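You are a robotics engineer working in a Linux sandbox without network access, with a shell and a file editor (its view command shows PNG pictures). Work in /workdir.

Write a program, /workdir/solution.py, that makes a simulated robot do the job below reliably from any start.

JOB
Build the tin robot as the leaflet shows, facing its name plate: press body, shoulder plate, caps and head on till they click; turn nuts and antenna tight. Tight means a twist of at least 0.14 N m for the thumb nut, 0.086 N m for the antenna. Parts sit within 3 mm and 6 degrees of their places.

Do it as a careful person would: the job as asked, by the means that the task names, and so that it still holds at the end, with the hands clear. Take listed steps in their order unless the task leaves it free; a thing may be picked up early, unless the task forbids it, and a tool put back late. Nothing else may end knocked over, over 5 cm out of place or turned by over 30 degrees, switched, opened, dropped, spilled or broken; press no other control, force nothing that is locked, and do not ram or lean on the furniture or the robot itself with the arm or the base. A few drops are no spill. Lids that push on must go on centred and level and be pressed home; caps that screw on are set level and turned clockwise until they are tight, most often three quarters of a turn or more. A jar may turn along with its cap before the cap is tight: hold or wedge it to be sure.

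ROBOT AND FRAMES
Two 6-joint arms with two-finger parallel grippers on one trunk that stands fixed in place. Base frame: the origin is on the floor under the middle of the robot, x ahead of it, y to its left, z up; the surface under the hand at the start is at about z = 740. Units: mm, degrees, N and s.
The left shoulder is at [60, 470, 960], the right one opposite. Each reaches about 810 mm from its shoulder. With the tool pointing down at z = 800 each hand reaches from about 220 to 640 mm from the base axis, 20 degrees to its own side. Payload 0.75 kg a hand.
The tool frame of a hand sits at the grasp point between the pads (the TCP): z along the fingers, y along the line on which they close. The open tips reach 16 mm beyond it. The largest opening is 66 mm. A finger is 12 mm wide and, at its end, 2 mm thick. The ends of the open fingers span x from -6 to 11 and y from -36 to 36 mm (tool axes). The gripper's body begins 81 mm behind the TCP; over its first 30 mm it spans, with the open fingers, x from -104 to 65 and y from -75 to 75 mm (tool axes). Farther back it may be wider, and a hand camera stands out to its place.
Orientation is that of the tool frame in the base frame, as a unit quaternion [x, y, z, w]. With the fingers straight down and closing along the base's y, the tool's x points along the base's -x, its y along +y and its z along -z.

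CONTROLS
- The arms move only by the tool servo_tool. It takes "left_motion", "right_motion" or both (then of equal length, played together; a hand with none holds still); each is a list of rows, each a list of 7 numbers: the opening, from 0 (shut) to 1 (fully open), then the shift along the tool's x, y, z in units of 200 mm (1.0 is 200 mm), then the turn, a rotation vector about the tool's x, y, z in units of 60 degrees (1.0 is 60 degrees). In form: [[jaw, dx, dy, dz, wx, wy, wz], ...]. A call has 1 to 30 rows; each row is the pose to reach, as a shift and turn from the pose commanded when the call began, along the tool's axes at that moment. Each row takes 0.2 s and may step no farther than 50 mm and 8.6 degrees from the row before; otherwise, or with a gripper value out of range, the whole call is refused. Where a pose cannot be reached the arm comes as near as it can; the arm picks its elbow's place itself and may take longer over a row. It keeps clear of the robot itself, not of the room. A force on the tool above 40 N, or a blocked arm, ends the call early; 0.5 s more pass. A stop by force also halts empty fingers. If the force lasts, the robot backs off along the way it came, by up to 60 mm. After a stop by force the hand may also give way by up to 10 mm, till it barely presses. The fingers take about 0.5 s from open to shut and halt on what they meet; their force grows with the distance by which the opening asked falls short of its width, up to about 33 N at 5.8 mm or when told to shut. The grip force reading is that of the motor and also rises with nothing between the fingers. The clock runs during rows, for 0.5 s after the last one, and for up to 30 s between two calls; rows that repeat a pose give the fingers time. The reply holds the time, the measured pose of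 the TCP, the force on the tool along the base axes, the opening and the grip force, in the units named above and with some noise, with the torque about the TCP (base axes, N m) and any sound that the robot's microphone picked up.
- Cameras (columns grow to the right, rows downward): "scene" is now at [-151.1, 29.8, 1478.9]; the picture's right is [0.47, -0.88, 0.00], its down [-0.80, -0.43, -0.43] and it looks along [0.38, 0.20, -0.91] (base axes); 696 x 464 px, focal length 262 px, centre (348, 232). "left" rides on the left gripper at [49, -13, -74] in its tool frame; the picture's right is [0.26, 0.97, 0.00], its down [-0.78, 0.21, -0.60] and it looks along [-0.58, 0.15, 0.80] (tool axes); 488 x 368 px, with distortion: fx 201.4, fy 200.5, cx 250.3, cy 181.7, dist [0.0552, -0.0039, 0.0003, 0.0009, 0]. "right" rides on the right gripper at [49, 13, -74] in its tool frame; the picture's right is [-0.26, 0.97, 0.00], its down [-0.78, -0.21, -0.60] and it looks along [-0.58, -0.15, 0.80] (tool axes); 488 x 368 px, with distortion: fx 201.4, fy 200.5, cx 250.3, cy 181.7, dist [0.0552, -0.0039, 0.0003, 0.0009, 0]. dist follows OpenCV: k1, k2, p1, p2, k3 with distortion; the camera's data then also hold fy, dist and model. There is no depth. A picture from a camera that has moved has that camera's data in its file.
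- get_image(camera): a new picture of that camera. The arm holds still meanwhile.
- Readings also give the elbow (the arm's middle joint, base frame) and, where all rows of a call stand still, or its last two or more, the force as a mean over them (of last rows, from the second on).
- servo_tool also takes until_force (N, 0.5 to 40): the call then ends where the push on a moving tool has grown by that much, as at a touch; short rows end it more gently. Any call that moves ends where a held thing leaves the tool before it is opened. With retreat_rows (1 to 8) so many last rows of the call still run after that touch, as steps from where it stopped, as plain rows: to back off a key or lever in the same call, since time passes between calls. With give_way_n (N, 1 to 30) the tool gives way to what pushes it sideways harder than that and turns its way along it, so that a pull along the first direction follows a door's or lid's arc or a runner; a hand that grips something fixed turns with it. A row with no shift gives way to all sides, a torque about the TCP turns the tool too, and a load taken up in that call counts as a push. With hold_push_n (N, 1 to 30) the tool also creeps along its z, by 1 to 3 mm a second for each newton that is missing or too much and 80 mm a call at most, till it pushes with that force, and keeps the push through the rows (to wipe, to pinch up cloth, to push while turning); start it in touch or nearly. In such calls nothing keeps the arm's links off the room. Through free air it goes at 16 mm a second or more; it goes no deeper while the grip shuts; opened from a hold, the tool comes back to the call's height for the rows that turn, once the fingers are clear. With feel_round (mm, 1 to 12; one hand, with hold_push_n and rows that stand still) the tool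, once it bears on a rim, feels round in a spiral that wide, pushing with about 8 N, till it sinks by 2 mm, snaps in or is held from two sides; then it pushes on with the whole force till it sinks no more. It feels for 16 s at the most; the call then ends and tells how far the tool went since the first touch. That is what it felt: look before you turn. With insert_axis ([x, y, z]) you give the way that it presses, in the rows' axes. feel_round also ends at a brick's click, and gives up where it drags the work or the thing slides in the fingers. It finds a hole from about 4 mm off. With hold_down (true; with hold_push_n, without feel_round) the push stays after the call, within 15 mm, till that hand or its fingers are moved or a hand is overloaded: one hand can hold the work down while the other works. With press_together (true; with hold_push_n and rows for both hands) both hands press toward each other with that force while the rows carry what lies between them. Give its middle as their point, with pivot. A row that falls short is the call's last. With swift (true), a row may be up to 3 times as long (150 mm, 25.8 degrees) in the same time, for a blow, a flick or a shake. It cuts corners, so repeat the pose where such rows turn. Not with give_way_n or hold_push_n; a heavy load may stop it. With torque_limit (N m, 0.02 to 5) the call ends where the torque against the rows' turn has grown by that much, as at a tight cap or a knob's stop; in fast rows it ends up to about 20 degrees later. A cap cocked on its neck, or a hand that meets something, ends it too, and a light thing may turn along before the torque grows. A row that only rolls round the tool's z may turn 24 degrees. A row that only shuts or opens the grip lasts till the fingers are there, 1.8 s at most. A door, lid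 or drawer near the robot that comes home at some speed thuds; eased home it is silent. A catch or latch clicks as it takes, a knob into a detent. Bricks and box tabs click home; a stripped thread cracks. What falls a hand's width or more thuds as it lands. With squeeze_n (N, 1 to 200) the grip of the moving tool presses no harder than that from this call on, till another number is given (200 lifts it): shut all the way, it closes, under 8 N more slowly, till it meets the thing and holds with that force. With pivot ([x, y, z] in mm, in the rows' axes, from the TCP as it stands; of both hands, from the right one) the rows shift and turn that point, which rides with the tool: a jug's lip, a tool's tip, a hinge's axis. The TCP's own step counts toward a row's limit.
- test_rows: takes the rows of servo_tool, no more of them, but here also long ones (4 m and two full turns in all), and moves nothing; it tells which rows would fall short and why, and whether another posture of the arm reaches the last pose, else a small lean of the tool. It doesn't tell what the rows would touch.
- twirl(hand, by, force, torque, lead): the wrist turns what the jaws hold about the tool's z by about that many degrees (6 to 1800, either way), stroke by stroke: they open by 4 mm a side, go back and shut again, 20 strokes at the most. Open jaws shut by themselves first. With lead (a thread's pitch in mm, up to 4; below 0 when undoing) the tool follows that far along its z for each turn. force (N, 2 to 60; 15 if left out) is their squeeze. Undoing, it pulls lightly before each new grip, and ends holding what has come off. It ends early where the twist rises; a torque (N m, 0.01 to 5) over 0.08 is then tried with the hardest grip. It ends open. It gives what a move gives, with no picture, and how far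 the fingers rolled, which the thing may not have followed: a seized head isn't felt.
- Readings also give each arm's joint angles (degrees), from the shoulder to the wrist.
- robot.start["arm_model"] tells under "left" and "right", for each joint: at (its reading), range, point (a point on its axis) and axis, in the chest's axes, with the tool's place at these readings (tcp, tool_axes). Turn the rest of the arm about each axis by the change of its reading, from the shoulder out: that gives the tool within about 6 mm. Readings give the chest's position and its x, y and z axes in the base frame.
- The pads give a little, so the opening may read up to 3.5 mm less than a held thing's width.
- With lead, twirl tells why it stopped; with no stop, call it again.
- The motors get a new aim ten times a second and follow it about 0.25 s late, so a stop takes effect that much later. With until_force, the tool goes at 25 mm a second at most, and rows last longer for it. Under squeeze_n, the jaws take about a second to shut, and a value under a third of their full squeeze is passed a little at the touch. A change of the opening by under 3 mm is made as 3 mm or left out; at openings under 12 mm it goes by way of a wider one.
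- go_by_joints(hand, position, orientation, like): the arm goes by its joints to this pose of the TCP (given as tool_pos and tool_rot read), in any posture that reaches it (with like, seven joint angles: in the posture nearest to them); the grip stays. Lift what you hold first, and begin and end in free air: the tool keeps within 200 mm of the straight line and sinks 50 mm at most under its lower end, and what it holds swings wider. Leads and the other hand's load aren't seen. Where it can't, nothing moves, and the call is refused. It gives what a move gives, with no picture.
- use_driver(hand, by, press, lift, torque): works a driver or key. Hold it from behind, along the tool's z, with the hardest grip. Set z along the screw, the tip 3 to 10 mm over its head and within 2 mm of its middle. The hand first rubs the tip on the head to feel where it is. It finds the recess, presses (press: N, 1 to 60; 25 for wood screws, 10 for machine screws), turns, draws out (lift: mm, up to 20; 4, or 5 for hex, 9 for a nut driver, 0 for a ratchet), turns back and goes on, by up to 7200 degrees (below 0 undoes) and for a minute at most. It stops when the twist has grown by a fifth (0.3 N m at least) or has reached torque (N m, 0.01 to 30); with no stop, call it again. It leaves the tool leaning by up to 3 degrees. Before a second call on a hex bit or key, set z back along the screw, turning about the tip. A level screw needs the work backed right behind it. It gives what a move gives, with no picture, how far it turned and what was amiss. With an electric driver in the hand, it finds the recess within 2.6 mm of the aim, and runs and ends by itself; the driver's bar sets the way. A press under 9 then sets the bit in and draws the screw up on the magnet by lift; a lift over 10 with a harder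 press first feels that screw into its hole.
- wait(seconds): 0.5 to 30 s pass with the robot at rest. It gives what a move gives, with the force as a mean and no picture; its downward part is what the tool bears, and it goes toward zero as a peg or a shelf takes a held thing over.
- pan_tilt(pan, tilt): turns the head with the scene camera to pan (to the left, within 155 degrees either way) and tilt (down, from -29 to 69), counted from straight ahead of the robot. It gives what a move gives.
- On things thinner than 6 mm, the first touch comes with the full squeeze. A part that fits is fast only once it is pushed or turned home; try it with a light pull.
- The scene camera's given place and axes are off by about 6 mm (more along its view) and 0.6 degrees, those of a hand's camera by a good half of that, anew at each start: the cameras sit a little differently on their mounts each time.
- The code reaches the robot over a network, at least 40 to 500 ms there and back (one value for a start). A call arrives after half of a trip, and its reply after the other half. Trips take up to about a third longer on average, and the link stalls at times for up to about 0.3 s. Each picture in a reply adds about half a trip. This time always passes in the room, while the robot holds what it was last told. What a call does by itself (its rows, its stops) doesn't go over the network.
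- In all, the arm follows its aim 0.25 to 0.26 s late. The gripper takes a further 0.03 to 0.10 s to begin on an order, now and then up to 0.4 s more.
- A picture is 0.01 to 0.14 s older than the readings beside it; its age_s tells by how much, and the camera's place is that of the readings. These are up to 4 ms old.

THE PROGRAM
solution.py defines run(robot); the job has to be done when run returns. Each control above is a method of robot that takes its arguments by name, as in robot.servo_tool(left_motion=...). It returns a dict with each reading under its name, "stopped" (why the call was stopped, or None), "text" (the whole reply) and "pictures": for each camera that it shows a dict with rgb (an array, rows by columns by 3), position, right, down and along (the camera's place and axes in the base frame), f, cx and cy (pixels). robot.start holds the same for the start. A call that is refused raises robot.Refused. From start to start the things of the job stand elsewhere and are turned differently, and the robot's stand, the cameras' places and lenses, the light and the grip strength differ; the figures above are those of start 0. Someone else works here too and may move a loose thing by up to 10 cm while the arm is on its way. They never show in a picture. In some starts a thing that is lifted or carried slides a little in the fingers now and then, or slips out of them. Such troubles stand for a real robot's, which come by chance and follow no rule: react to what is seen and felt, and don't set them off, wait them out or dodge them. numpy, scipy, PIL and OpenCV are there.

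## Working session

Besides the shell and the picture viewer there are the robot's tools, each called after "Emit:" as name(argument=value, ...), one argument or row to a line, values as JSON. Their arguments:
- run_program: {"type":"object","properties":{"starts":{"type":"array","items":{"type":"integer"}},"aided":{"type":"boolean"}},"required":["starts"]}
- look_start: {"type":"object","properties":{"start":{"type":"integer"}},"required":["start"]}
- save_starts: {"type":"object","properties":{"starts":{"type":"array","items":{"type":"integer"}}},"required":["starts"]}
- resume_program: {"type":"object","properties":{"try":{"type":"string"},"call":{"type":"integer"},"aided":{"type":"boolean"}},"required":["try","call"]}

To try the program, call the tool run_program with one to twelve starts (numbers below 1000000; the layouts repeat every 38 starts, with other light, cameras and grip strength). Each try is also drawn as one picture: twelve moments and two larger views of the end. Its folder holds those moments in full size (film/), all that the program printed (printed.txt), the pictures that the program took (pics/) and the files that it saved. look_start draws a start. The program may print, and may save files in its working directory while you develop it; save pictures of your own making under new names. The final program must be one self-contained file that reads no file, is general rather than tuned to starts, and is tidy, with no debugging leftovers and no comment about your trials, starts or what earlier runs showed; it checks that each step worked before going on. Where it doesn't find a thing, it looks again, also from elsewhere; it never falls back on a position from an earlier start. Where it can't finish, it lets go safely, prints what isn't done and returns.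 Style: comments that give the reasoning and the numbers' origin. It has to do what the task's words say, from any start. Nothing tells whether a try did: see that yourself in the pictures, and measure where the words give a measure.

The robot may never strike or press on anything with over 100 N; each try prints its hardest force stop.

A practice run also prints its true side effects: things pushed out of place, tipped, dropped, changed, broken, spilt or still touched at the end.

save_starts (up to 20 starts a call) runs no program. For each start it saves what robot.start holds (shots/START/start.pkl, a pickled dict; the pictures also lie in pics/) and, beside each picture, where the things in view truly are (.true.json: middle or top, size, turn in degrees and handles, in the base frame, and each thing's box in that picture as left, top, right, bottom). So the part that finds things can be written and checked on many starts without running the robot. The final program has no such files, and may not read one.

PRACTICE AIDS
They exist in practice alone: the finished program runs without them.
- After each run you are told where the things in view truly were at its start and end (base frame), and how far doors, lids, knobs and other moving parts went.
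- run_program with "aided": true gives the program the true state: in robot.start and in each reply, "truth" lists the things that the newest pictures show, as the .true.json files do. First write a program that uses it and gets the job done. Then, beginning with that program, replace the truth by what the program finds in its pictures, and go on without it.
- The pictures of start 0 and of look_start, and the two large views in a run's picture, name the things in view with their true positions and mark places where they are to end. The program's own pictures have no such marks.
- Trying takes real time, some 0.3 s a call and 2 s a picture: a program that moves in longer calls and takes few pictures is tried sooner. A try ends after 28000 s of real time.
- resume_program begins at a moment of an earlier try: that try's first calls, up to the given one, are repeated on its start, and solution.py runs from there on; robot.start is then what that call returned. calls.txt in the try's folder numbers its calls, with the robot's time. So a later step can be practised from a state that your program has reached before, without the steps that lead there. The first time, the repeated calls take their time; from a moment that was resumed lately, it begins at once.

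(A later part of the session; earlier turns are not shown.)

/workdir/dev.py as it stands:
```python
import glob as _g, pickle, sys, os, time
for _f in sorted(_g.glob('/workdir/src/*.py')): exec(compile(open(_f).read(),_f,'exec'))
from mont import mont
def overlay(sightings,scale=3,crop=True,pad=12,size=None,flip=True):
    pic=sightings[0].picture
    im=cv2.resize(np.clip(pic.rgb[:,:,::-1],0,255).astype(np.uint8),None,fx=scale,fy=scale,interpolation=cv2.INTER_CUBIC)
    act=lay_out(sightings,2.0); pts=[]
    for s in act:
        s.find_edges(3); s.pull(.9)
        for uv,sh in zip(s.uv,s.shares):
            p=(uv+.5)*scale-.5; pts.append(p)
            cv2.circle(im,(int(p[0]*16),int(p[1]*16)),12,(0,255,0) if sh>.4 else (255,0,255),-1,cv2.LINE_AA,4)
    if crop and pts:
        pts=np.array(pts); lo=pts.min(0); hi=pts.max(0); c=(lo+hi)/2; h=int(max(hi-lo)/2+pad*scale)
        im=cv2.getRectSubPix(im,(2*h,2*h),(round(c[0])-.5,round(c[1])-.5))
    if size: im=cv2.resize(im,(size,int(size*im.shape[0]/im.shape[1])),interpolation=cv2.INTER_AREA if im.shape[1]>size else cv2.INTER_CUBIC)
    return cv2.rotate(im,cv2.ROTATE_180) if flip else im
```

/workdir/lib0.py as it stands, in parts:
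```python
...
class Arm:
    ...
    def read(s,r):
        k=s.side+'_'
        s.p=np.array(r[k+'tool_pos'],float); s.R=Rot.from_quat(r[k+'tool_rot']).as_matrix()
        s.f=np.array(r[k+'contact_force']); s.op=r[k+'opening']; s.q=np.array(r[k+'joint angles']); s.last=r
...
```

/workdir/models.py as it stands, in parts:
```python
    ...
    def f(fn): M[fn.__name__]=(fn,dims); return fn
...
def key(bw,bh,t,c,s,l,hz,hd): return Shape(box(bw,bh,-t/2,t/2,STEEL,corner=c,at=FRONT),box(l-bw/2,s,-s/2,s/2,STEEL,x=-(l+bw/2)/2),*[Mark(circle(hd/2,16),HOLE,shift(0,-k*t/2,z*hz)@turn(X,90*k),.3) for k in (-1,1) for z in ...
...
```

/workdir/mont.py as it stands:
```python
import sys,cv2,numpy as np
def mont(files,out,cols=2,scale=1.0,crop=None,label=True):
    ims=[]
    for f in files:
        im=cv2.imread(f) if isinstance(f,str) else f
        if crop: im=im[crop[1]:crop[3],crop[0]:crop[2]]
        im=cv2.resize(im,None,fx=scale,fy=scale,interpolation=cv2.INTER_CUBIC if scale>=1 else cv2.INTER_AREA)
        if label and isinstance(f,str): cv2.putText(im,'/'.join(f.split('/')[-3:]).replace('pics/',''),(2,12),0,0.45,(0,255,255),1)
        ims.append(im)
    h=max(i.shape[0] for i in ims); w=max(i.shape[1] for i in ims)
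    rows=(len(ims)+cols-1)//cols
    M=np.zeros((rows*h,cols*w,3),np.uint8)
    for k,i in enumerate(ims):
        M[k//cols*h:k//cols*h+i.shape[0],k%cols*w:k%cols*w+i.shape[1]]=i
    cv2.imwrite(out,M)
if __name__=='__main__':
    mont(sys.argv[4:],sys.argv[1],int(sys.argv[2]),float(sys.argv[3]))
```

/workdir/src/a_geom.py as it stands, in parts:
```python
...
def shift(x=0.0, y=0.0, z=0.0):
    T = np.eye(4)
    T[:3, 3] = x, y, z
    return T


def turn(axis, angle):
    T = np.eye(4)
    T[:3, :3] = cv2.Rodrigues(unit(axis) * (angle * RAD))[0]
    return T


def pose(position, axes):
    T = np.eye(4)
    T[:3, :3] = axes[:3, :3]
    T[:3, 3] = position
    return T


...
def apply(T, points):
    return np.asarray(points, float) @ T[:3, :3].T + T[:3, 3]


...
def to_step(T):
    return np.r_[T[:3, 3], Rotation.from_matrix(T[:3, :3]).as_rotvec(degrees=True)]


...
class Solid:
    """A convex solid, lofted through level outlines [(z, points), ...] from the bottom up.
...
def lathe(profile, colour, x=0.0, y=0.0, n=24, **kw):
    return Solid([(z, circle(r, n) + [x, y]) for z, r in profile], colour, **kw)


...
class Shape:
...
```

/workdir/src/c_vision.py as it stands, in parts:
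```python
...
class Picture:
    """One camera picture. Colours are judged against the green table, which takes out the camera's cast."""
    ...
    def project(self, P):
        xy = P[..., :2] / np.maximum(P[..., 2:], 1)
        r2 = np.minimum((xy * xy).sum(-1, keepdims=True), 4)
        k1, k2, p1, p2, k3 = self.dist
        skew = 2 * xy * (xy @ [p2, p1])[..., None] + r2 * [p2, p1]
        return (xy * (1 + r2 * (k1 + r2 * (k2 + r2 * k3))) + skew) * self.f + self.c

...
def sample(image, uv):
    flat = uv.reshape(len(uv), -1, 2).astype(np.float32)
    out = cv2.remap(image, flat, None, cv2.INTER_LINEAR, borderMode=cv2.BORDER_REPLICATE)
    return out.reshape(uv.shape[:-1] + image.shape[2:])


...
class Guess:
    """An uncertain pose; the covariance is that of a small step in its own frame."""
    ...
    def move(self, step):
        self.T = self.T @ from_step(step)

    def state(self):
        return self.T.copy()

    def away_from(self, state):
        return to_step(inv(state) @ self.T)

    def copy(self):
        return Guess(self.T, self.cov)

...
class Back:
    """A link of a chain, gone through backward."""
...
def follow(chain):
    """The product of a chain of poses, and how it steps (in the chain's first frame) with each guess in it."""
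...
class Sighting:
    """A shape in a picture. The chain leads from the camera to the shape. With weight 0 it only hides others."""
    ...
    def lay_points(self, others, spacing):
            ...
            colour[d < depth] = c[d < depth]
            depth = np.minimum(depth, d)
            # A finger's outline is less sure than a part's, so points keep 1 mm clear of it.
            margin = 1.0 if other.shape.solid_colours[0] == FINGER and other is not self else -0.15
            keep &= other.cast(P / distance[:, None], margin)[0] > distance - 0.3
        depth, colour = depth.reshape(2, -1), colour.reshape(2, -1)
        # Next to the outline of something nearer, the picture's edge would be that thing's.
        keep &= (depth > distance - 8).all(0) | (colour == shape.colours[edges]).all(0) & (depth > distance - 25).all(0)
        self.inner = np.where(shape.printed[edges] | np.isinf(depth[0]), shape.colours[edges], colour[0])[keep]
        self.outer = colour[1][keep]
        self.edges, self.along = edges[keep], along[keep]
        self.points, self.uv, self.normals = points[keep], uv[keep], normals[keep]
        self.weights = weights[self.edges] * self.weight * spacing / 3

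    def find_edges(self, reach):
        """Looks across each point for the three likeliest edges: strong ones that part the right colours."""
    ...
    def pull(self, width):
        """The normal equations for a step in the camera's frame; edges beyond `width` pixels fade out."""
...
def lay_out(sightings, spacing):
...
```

```bash
cd /workdir; cat > idv.py <<'E'
from lib0 import *
import glob
D=pickle.load(open(sorted(glob.glob('runs/*/id.pkl'))[-1],'rb'))
np.set_printoptions(linewidth=200,suppress=True,precision=2)
for d in D:
    if d['side']=='left': print(d['kind'][:2],round(d['t'],1),' '.join('%6.2f'%x for x in d['qc'][:3]),'|',' '.join('%5.2f'%x for x in d['q']-d['qc']))
E
python3 idv.py
```

```text
go 3.9  32.91  15.29 101.24 |  0.19  0.21  0.16  0.10  0.03  0.29
st 4.9  33.16  15.54 100.99 | -0.06  0.26  0.61 -0.15  0.08  0.04
st 6.0  33.41  15.79 100.74 | -0.31  0.31  0.76  0.00 -0.27 -0.21
st 7.0  33.66  16.04 100.49 | -0.36  0.36  1.01 -0.25 -0.12 -0.26
st 8.0  33.91  16.29 100.24 | -0.31  0.41  1.06 -0.10 -0.17 -0.41
st 9.0  34.16  16.54  99.99 | -0.36  0.36  1.01 -0.05 -0.12 -0.46
st 10.2  34.41  16.79  99.74 | -0.11  0.31  1.06  0.00 -0.27 -0.31
st 11.2  34.66  17.04  99.49 | -0.16  0.36  1.01 -0.15 -0.12 -0.26
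st 12.2  34.91  17.29  99.24 | -0.31  0.31  0.96  0.00 -0.07 -0.51
st 13.2  34.66  17.04  99.49 | -0.06  0.56  0.71  0.25  0.28 -0.26
st 14.2  34.41  16.79  99.74 |  0.19  0.81  0.36  0.10  0.23 -0.01
st 15.2  34.16  16.54  99.99 |  0.44  1.06  0.21  0.15 -0.02  0.24
st 16.2  33.91  16.29 100.24 |  0.19  1.31 -0.04  0.30  0.23  0.09
st 17.2  33.66  16.04 100.49 |  0.44  1.56 -0.19  0.05  0.38  0.24
st 18.2  33.41  15.79 100.74 |  0.29  1.71 -0.04  0.30  0.13  0.19
st 19.2  33.16  15.54 100.99 |  0.44  1.56  0.01  0.15 -0.02  0.14
st 20.2  32.91  15.29 101.24 |  0.19  1.71 -0.14  0.40  0.23 -0.21
st 21.2  32.66  15.04 101.49 |  0.34  1.46  0.31  0.25 -0.12  0.04
st 22.2  32.41  14.79 101.74 |  0.09  1.61  0.16  0.50  0.03 -0.11
st 23.2  32.16  14.54 101.99 |  0.34  1.66  0.01  0.05  0.18  0.14
st 24.1  31.91  14.29 102.24 |  0.29  1.71 -0.14  0.30  0.43  0.19
st 25.2  31.66  14.04 102.49 |  0.34  1.66 -0.09  0.15  0.08  0.34
st 26.2  31.41  13.79 102.74 |  0.19  1.81 -0.14  0.40  0.23  0.29
st 27.2  31.16  13.54 102.99 |  0.34  1.66  0.01  0.35 -0.02  0.04
st 28.2  30.91  13.29 103.24 |  0.39  1.81 -0.24  0.30  0.33  0.19
st 29.2  31.16  13.54 102.99 |  0.04  1.46  0.21  0.05 -0.02 -0.16
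st 30.2  31.41  13.79 102.74 | -0.21  1.11  0.46 -0.10 -0.07 -0.11
st 31.1  31.66  14.04 102.49 | -0.26  0.86  0.71 -0.15 -0.22 -0.26
st 32.1  31.91  14.29 102.24 | -0.41  0.61  0.96  0.00  0.13 -0.51
st 33.1  32.16  14.54 101.99 | -0.36  0.36  1.01 -0.15  0.08 -0.36
st 34.1  32.41  14.79 101.74 | -0.31  0.21  1.06 -0.30 -0.07 -0.31
st 35.1  32.66  15.04 101.49 | -0.26  0.26  0.91 -0.15  0.08 -0.46
st 36.1  32.91  15.29 101.24 | -0.41  0.31  0.96  0.10  0.13 -0.31
wa 38.9  32.91  15.29 101.24 | -0.41  0.31  0.86  0.10  0.13 -0.31
wa 41.7  32.91  15.29 101.24 | -0.31  0.31  0.76  0.10  0.13 -0.31
wa 44.5  32.91  15.29 101.24 | -0.31  0.31  0.66  0.10  0.13 -0.31
wa 47.4  32.91  15.29 101.24 | -0.31  0.41  0.56  0.10  0.13 -0.31
go 49.2  20.22 -20.64 143.33 |  0.38  0.54 -0.03  0.00 -0.01 -0.42
bi 50.2  22.72 -18.14 145.83 | -0.12 -0.06 -0.23  0.40  0.49  0.58
wa 51.5  22.72 -18.14 145.83 | -0.12  0.24 -0.23  0.10  0.29  0.48
bi 52.7  17.72 -23.14 140.83 |  0.38  0.64  0.97 -0.20  0.19 -0.52
wa 54.0  17.72 -23.14 140.83 |  0.38  0.44  0.87 -0.10  0.19 -0.12
bi 55.0  17.72 -23.14 140.83 |  0.38  0.44  0.87 -0.10  0.19 -0.12
bi 56.3  22.72 -18.14 145.83 | -0.42 -0.26 -0.13  0.50  0.49  0.18
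go 59.1  36.03  42.58  55.25 | -0.33  0.82  0.75 -0.10  0.33  0.47
bi 60.3  38.53  45.08  57.75 | -0.03  0.62 -0.05 -0.20  0.03 -0.33
wa 61.6  38.53  45.08  57.75 | -0.03  0.82 -0.05 -0.10  0.23 -0.23
bi 63.0  33.53  40.08  52.75 |  0.17  1.72  1.95 -0.10 -0.07  0.47
wa 64.3  33.53  40.08  52.75 |  0.17  1.72  1.75 -0.10 -0.07  0.47
bi 65.6  38.53  45.08  52.75 | -0.33  0.12  1.55  0.00 -0.67 -0.03
bi 66.9  33.53  40.08  57.75 | -0.03  2.22 -0.15  0.20  0.63 -0.13
go 68.4  58.47  34.03  51.31 |  0.13  1.87  1.29  0.10 -0.46  0.43
bi 69.6  55.97  36.53  53.81 |  0.23  0.57  0.09  0.30 -0.16 -0.37
wa 71.0  55.97  36.53  53.81 |  0.23  0.57  0.19  0.20 -0.16 -0.37
bi 72.5  60.97  31.53  48.81 |  0.03  2.07  1.39 -0.40  0.04  0.53
wa 73.8  60.97  31.53  48.81 |  0.03  1.97  1.19 -0.30  0.04  0.23
bi 74.8  60.97  31.53  48.81 |  0.03  1.97  1.09  0.00 -0.06 -0.47
bi 76.2  55.97  36.53  53.81 |  0.23  0.07  0.49  0.30 -0.36  0.63
go 78.8  22.11  20.08 108.81 |  0.29  1.72 -0.11  0.16  0.56 -0.60
bi 80.0  19.61  17.58 106.31 |  0.39  1.72  1.09 -0.04  0.26  0.80
wa 81.3  19.61  17.58 106.31 |  0.29  1.72  0.99  0.06  0.26  0.30
bi 82.7  24.61  22.58 111.31 | -0.11  0.22  0.19 -0.24  0.16  0.30
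wa 84.0  24.61  22.58 111.31 | -0.01  0.32  0.19  0.16  0.36  0.20
bi 85.4  19.61  17.58 106.31 |  0.29  1.62  1.29  0.36  0.16 -0.60
bi 86.8  24.61  22.58 111.31 | -0.21  0.42  0.29 -0.94 -0.04  1.20
go 89.0  57.28  21.74  97.26 | -0.28  1.56  1.14  0.46 -0.57 -0.19
bi 90.0  54.78  24.24  99.76 |  0.12  0.16 -0.16  0.66 -0.07 -0.69
wa 91.4  54.78  24.24  99.76 |  0.12  0.26  0.04  0.46 -0.27 -0.59
bi 92.6  59.78  19.24  94.76 | -0.28  1.56  1.14  0.16 -0.27  0.11
wa 93.9  59.78  19.24  94.76 | -0.28  1.56  0.94  0.26 -0.17  0.11
bi 94.9  59.78  24.24  94.76 | -0.18  0.26  0.94  0.36 -0.27 -0.09
bi 96.1  54.78  19.24  99.76 |  0.42  1.86 -0.26  0.86  0.43  0.61
go 99.8   6.23   5.99 116.45 |  0.27  1.41  0.05 -0.42 -0.08  0.38
bi 101.0   8.73   8.49 118.95 | -0.23  0.41 -0.05 -0.02 -0.48 -0.02
wa 102.4   8.73   8.49 118.95 | -0.23  0.41  0.05 -0.22 -0.48 -0.02
bi 103.8   3.73   3.49 113.95 | -0.03  1.31  0.85 -1.02  0.72 -0.12
wa 105.1   3.73   3.49 113.95 | -0.03  1.11  0.75 -0.72  0.32 -0.02
bi 106.5   8.73   8.49 118.95 | -0.23  0.01  0.05 -0.52 -0.08  0.48
bi 107.7   3.73   3.49 113.95 |  0.27  1.21  0.95 -0.42 -0.28  0.08
```

```bash
cd /workdir; python3 - <<'E'
from dev import *
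V=pickle.load(open('runs/007_start4/views.pkl','rb'))
ims=[V[i]['pic']['rgb'][:,:,::-1].copy() for i in (0,2,4,5,6,8,10,11,12,13,14)]
ims=[(255*(i/255.)**.6).astype(np.uint8) for i in ims]
for k in (8,9,10): ims[k]=cv2.rotate(ims[k],cv2.ROTATE_180)
mont(ims,'v/a.png',4,1)
E
```

```text
(no output)
```

View /workdir/v/a.png

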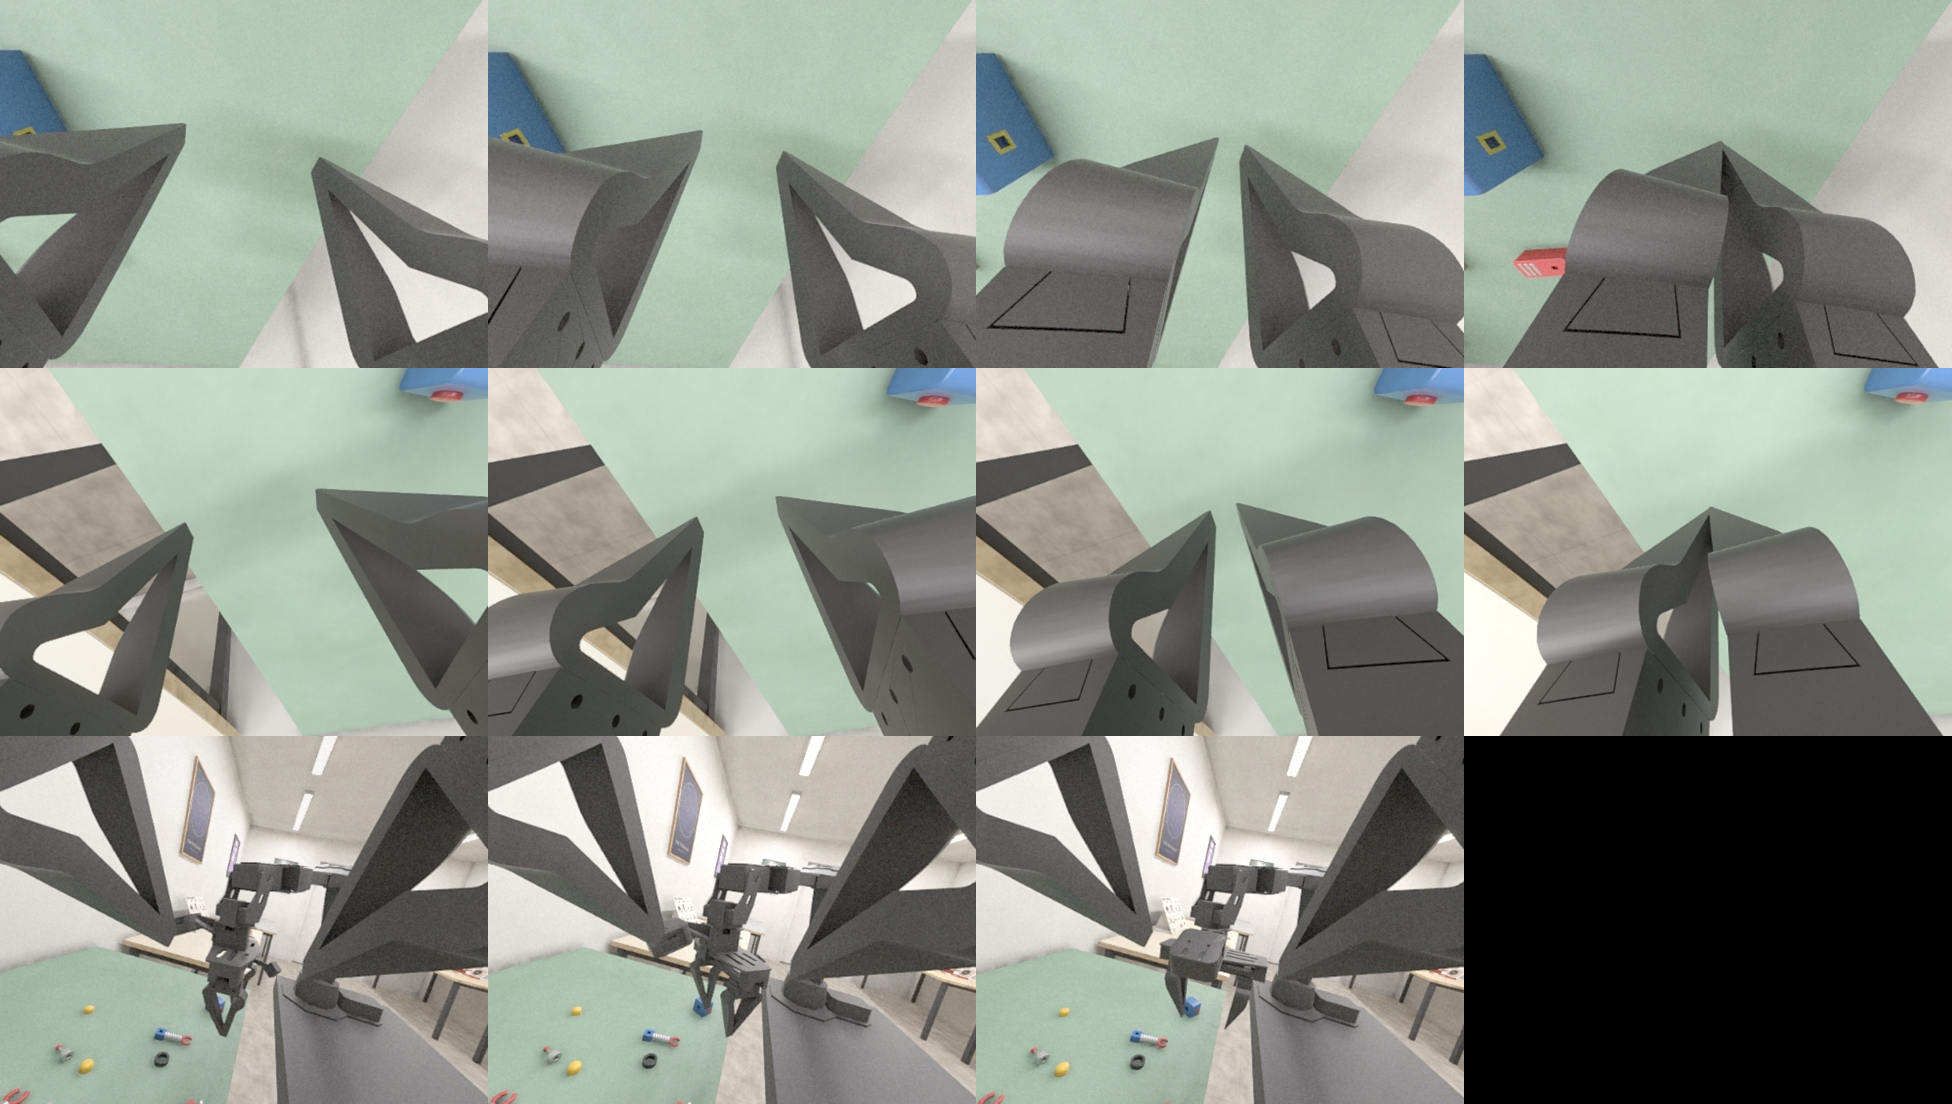

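```bash
cd /workdir; cat > fin0.py <<'E'
from dev import *
np.set_printoptions(linewidth=200,suppress=True,precision=1)
V=pickle.load(open('runs/007_start4/views.pkl','rb'))
for i in (0,6):
    pic=Picture(V[i]['pic']); tool=pose(V[i]['p'],V[i]['R']); C=inv(tool)@pic.read; print(np.round(C,4).tolist())
# rectify the inner face plane of each finger
ims=[]
for i,sg in ((0,-1),(0,1),(2,1),(4,1),(6,1),(6,-1),(8,-1),(10,-1)):
    pic=Picture(V[i]['pic']); tool=pose(V[i]['p'],V[i]['R']); C=inv(tool)@pic.read
    xs=np.arange(-30,50,.2); zs=np.arange(25,-85,-.2); G=np.stack(np.meshgrid(xs,zs),-1)
    P=np.dstack([G[...,0],np.full(G.shape[:2],sg*V[i]['op']/2),G[...,1]])
    im=sample(pic.rgb,pic.project(apply(inv(C),P))); im=(255*(im/255)**.55).astype(np.uint8)[:,:,::-1].copy()
    for x in range(-20,50,10): cv2.line(im,((x+30)*5,0),((x+30)*5,550),(0,0,255) if x==0 else (255,200,0),1)
    for z in range(20,-85,-10): cv2.line(im,(0,(25-z)*5),(400,(25-z)*5),(0,0,255) if z==0 else (255,200,0),1)
    ims.append(im)
mont(ims,'v/a.png',4,1)
E
python3 fin0.py
```

```text
[[0.2559, -0.7761, -0.5764, 48.2453], [0.9667, 0.2052, 0.1528, -13.4981], [-0.0003, -0.5963, 0.8028, -74.2679], [0.0, 0.0, 0.0, 1.0]]
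[[-0.2558, -0.7765, -0.5759, 48.6988], [0.9667, -0.2054, -0.1525, 12.7415], [0.0001, -0.5957, 0.8032, -74.4211], [0.0, 0.0, 0.0, 1.0]]
```

View /workdir/v/a.png

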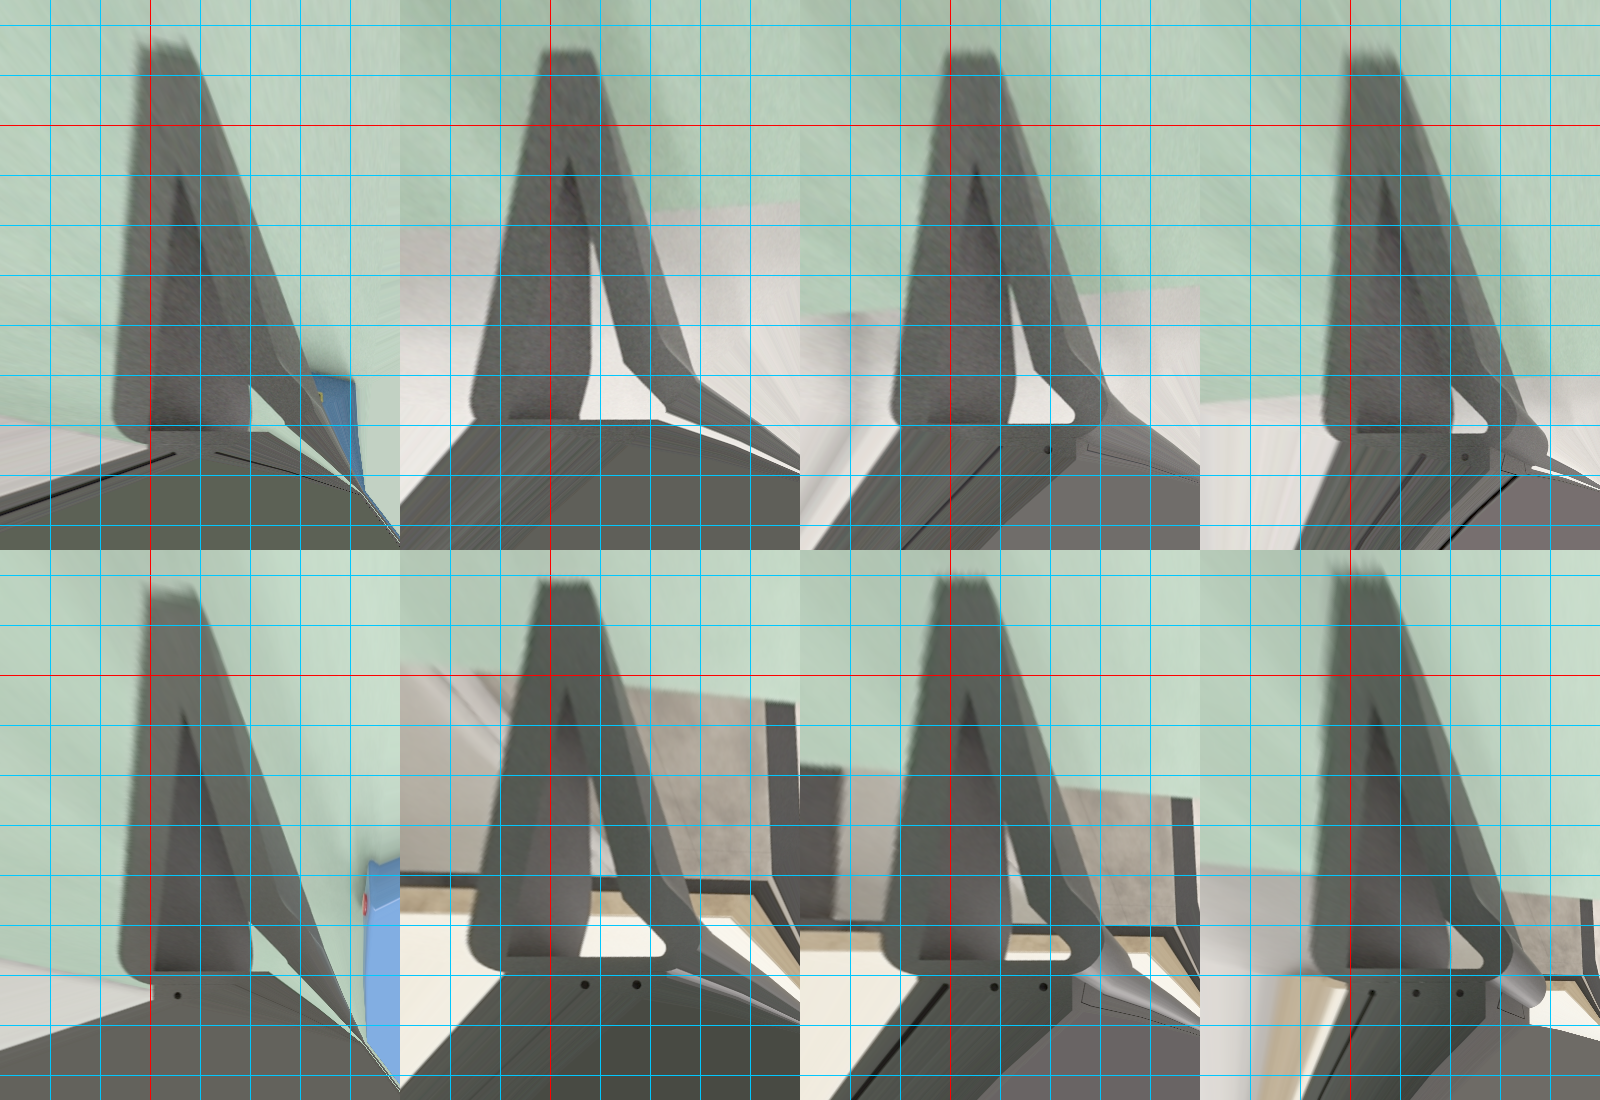

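```bash
cd /workdir; cat > dimfit.py <<'E'
from models import *
np.set_printoptions(linewidth=200,suppress=True,precision=2)
def dimfit(sightings,guesses,dims,build,reaches=(6,3,3,2),prior=3.0,fixed=(),d0=None):
    """sightings have .key ; dims: {model:{dim:val}} ; build(key,dims_of_model)->Shape ; key=(model,variant)"""
    names=[(m,k) for m in dims for k in dims[m] if (m,k) not in fixed]; d0=d0 or {m:dict(dims[m]) for m in dims}
    priors=[(g.state(),np.linalg.inv(g.cov+1e-8*np.eye(len(g.cov)))) for g in guesses]
    ends=np.cumsum([len(g.cov) for g in guesses]); slots={id(g):np.arange(e-len(g.cov),e) for g,e in zip(guesses,ends)}
    n0=ends[-1]; N=n0+len(names); keys=set(s.key for s in sightings if getattr(s,'key',None))
    for reach in reaches:
        shapes={k:build(k,dims[k[0]]) for k in keys}; dE={}
        for k in keys:
            dE[k]=[(n0+i,(build(k,{**dims[m],d:dims[m][d]+.01}).ends-shapes[k].ends)/.01) for i,(m,d) in enumerate(names) if m==k[0]]
        for s in sightings:
            if getattr(s,'key',None): s.shape=shapes[s.key]
        act=[]
        for pic in {id(s.picture):s.picture for s in sightings}.values():
            a=lay_out([s for s in sightings if s.picture is pic],2.5)
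            for s in a: s.find_edges(reach)
            pic.maps={}; act+=a
        for s in act:
            s.dP=[(i,e[s.edges,0]*(1-s.along[:,None])+e[s.edges,1]*s.along[:,None]) for i,e in dE.get(getattr(s,'key',None),[])]
        for width in np.geomspace(.5*reach,max(.2*reach,.8),4):
            H=np.zeros((N,N)); b=np.zeros(N)
            for g,(st,F) in zip(guesses,priors):
                k=slots[id(g)]; H[np.ix_(k,k)]+=F; b[k]-=F@g.away_from(st)
            for i,(m,d) in enumerate(names): H[n0+i,n0+i]+=1/prior**2; b[n0+i]-=(dims[m][d]-d0[m][d])/prior**2
            for s in act:
                _,_,slopes=s.pull(width); T=follow(s.chain)[0]; P=apply(T,s.points)
                n=s.normals*s.picture.f/P[:,2:]; g=np.c_[n,-(n*P[:,:2]).sum(1)/P[:,2]]; J6=np.c_[g,np.cross(P,g)*RAD]
                cols=[];Js=[]
                for gg,sl in slopes:
                    if id(gg) in slots: cols+=list(slots[id(gg)]); Js.append(J6@sl)
                for i,dp in s.dP: cols.append(i); Js.append((g*(dp@T[:3,:3].T)).sum(1)[:,None])
                if not cols: continue
                J=np.hstack(Js); w=s.weights*s.shares/max(1,.5*width)**2
                np.add.at(H,np.ix_(cols,cols),(J.T*w)@J); np.add.at(b,cols,J.T@(w*s.gaps))
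            st=np.linalg.solve(H,b)
            for g in guesses: g.move(st[slots[id(g)]])
            for i,(m,d) in enumerate(names): dims[m][d]+=st[n0+i]
            for s in act:
                for i,dp in s.dP: s.points=s.points+dp*st[i]
        print('reach',reach,'support %.2f'%np.mean([s.support for s in act]),'rms %.2f'%np.sqrt(sum((s.shares*s.gaps**2).sum() for s in act)/sum(s.shares.sum() for s in act)),flush=True)
    C=np.linalg.inv(H); sd={n:np.sqrt(C[n0+i,n0+i]) for i,n in enumerate(names)}
    for m in dims: print(m,' '.join('%s=%.2f(%.2f)'%(k,v,sd.get((m,k),0)) for k,v in dims[m].items()))
    for s in sightings:
        if getattr(s,'key',None): s.shape=build(s.key,dims[s.key[0]])
E
cat > fin1.py <<'E'
from dimfit import *
def finger(key,d):
    at=np.diag([1,key[1],1,1.])
    def r(x0,x1,y0,y1): return np.array([[x1,y1],[x0,y1],[x0,y0],[x1,y0]])
    A=Solid([(-58,r(d['bx0'],d['bx1'],d['by0'],d['by1'])),(d['tz'],r(d['tx0'],d['tx1'],0,d['ty']))],FINGER,at,crease=0)
    B=lathe([(d['cy0'],d['cr']),(d['cy1'],d['cr'])],FINGER,at=at@shift(d['cx'],0,d['cz'])@turn(X,-90),n=12,crease=0)
    C=Solid([(-85,r(d['bx0']+3,26,d['by0'],d['cy1'])),(-58,r(d['bx0']+3,26,d['by0'],d['cy1']))],FINGER,at,crease=0,outline=0)
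    return Shape(A,B,C)
dims={'finger':dict(tz=16,tx0=-2,tx1=9,ty=1.5,bx0=-12,bx1=27,by0=2.5,by1=17,cx=25,cz=-56,cr=7.5,cy0=2.5,cy1=18)}
V=pickle.load(open('runs/007_start4/views.pkl','rb'))[:12]
S=[];G=[];mounts={}
def add(data,tool,op,key):
    pic=Picture(data)
    if key not in mounts: mounts[key]=Guess(inv(tool)@pic.read,[2,2,3,.3,.3,.3]); mounts[key].T0=mounts[key].T.copy(); G.append(mounts[key])
    out=[]
    for sg in (-1,1):
        s=Sighting(pic,None,[Back(mounts[key]),shift(0,sg*op/2,0)]); s.key=('finger',sg); out.append(s)
    S.extend(out); return out
per=[add(v['pic'],pose(v['p'],v['R']),66*(1-.2*(i%6)),(4,v['side'])) for i,v in enumerate(V)]
for n in range(38):
    d=pickle.load(open(f'shots/{n}/start.pkl','rb'))
    for side in ('left','right'):
        per.append(add(d['pictures'][side],pose(d[side+'_tool_pos'],Rotation.from_quat(d[side+'_tool_rot']).as_matrix()),66,(n,side)))
dimfit(S,G,dims,finger,reaches=(14,14,10,6,4,3,2),prior=5)
E=np.array([to_step(inv(g.T0)@g.T) for g in G]); print(E.mean(0),E.std(0)); print(E[:2])
print('nominal',np.array([to_step(g.T0) for k,g in mounts.items() if k[1]=='left']).std(0))
print('true',np.array([to_step(g.T) for k,g in mounts.items() if k[1]=='left']).std(0),np.array([to_step(g.T) for k,g in mounts.items() if k[1]=='left']).mean(0))
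print([ (round(p[0].picture.f[0]),p[0].picture.width) for p in per[12:24]])
mont([overlay(per[i],2,False,flip=False,size=650) for i in (0,2,4,5,9,15)],'v/a.png',3)
E
time python3 fin1.py
```

```text
reach 14 support 0.63 rms 1.51
reach 14 support 0.69 rms 1.33
reach 10 support 0.68 rms 0.98
reach 6 support 0.65 rms 0.64
reach 4 support 0.63 rms 0.44
reach 3 support 0.64 rms 0.39
reach 2 support 0.63 rms 0.34
finger tz=12.74(0.06) tx0=-0.78(0.26) tx1=9.15(0.26) ty=2.06(0.08) bx0=-25.47(0.26) bx1=23.90(0.25) by0=6.77(0.03) by1=31.48(0.08) cx=24.31(0.25) cz=-57.22(0.04) cr=7.54(0.01) cy0=2.89(0.03) cy1=20.73(0.04)
[ 0.57  0.93 -3.21 -0.04 -0.01 -0.01] [2.06 1.67 3.25 0.32 0.31 0.29]
[[-0.52  0.49 -2.35  0.02  0.38 -0.02]
 [ 0.29  2.4  -4.34  0.07 -0.52  0.23]]
nominal [0.53 0.53 0.15 0.07 0.07 0.05]
true [2.53 2.13 2.5  0.3  0.23 0.29] [ 49.67 -12.95 -77.24 -31.26 -24.05  72.34]
[(201, 488), (201, 488), (201, 488), (201, 488), (201, 488), (201, 488), (201, 488), (201, 488), (201, 488), (201, 488), (201, 488), (201, 488)]
real	0m10.446s
user	0m9.910s
sys	0m0.531s
```

View /workdir/v/a.png

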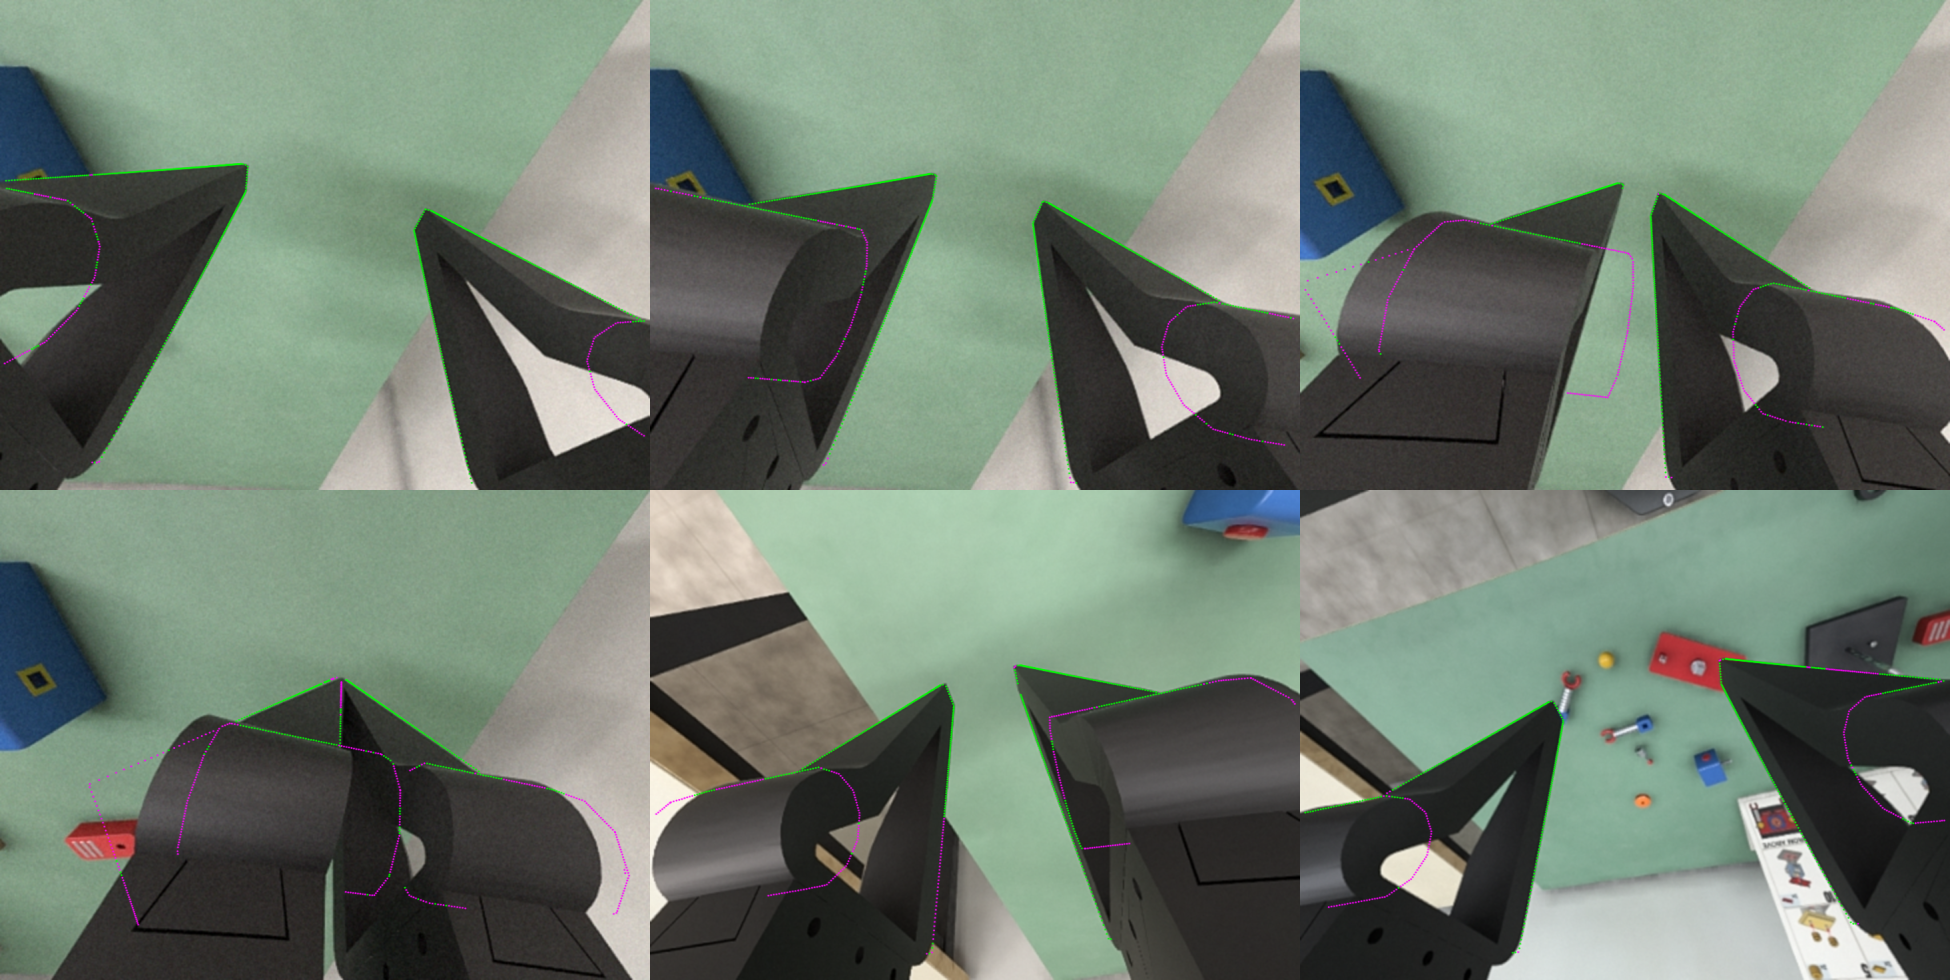

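```bash
cd /workdir; python3 - <<'E'
s=open('src/c_vision.py').read()
s=s.replace("""        self.inner = np.where(""","""        keep &= colour[1] != FINGER
        self.inner = np.where(""")
open('src/c_vision.py','w').write(s)
s=open('fin1.py').read()
s=s.replace("dict(tz=16,tx0=-2,tx1=9,ty=1.5,bx0=-12,bx1=27,by0=2.5,by1=17,cx=25,cz=-56,cr=7.5,cy0=2.5,cy1=18)","dict(tz=15,tx0=-2,tx1=8.5,ty=2,bx0=-24,bx1=22,by0=6.4,by1=28,cx=22.5,cz=-55,cr=7.5,cy0=6.5,cy1=25.5)")
s=s.replace("r(d['bx0']+3,26,d['by0'],d['cy1'])","r(d['bx0']+3,24,d['by0']+.5,d['cy1'])").replace("n=12,crease=0","n=20,crease=0").replace("(-58,r(d['bx0'],","(-55,r(d['bx0'],")
s=s.replace("dimfit(S,G,dims,finger,reaches=(14,14,10,6,4,3,2),prior=5)","""dimfit(S,G,dims,finger,reaches=(20,14,14,10,6,4,3,2),prior=5)""")
open('fin1.py','w').write(s)
E
python3 fin1.py
```

```text
reach 20 support 0.79 rms 1.27
reach 14 support 0.82 rms 0.79
reach 14 support 0.82 rms 0.72
reach 10 support 0.82 rms 0.54
reach 6 support 0.80 rms 0.36
reach 4 support 0.79 rms 0.27
reach 3 support 0.79 rms 0.27
reach 2 support 0.79 rms 0.25
finger tz=17.81(0.06) tx0=-2.21(0.26) tx1=7.79(0.26) ty=1.81(0.09) bx0=-27.91(0.26) bx1=22.88(0.25) by0=7.05(0.04) by1=31.93(0.11) cx=16.64(0.34) cz=-47.90(0.08) cr=9.91(0.19) cy0=13.55(0.27) cy1=26.22(0.09)
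[ 0.58 -0.88  1.8   0.03 -0.02 -0.01] [2.3  1.8  3.8  0.24 0.21 0.26]
[[-0.8  -0.99  2.29  0.23  0.31 -0.02]
 [ 0.46  1.28 -0.02  0.45 -0.4   0.19]]
nominal [0.53 0.53 0.15 0.07 0.07 0.05]
true [2.55 2.22 2.81 0.23 0.24 0.26] [ 48.02 -13.03 -72.16 -31.21 -23.93  72.32]
[(201, 488), (201, 488), (201, 488), (201, 488), (201, 488), (201, 488), (201, 488), (201, 488), (201, 488), (201, 488), (201, 488), (201, 488)]
```

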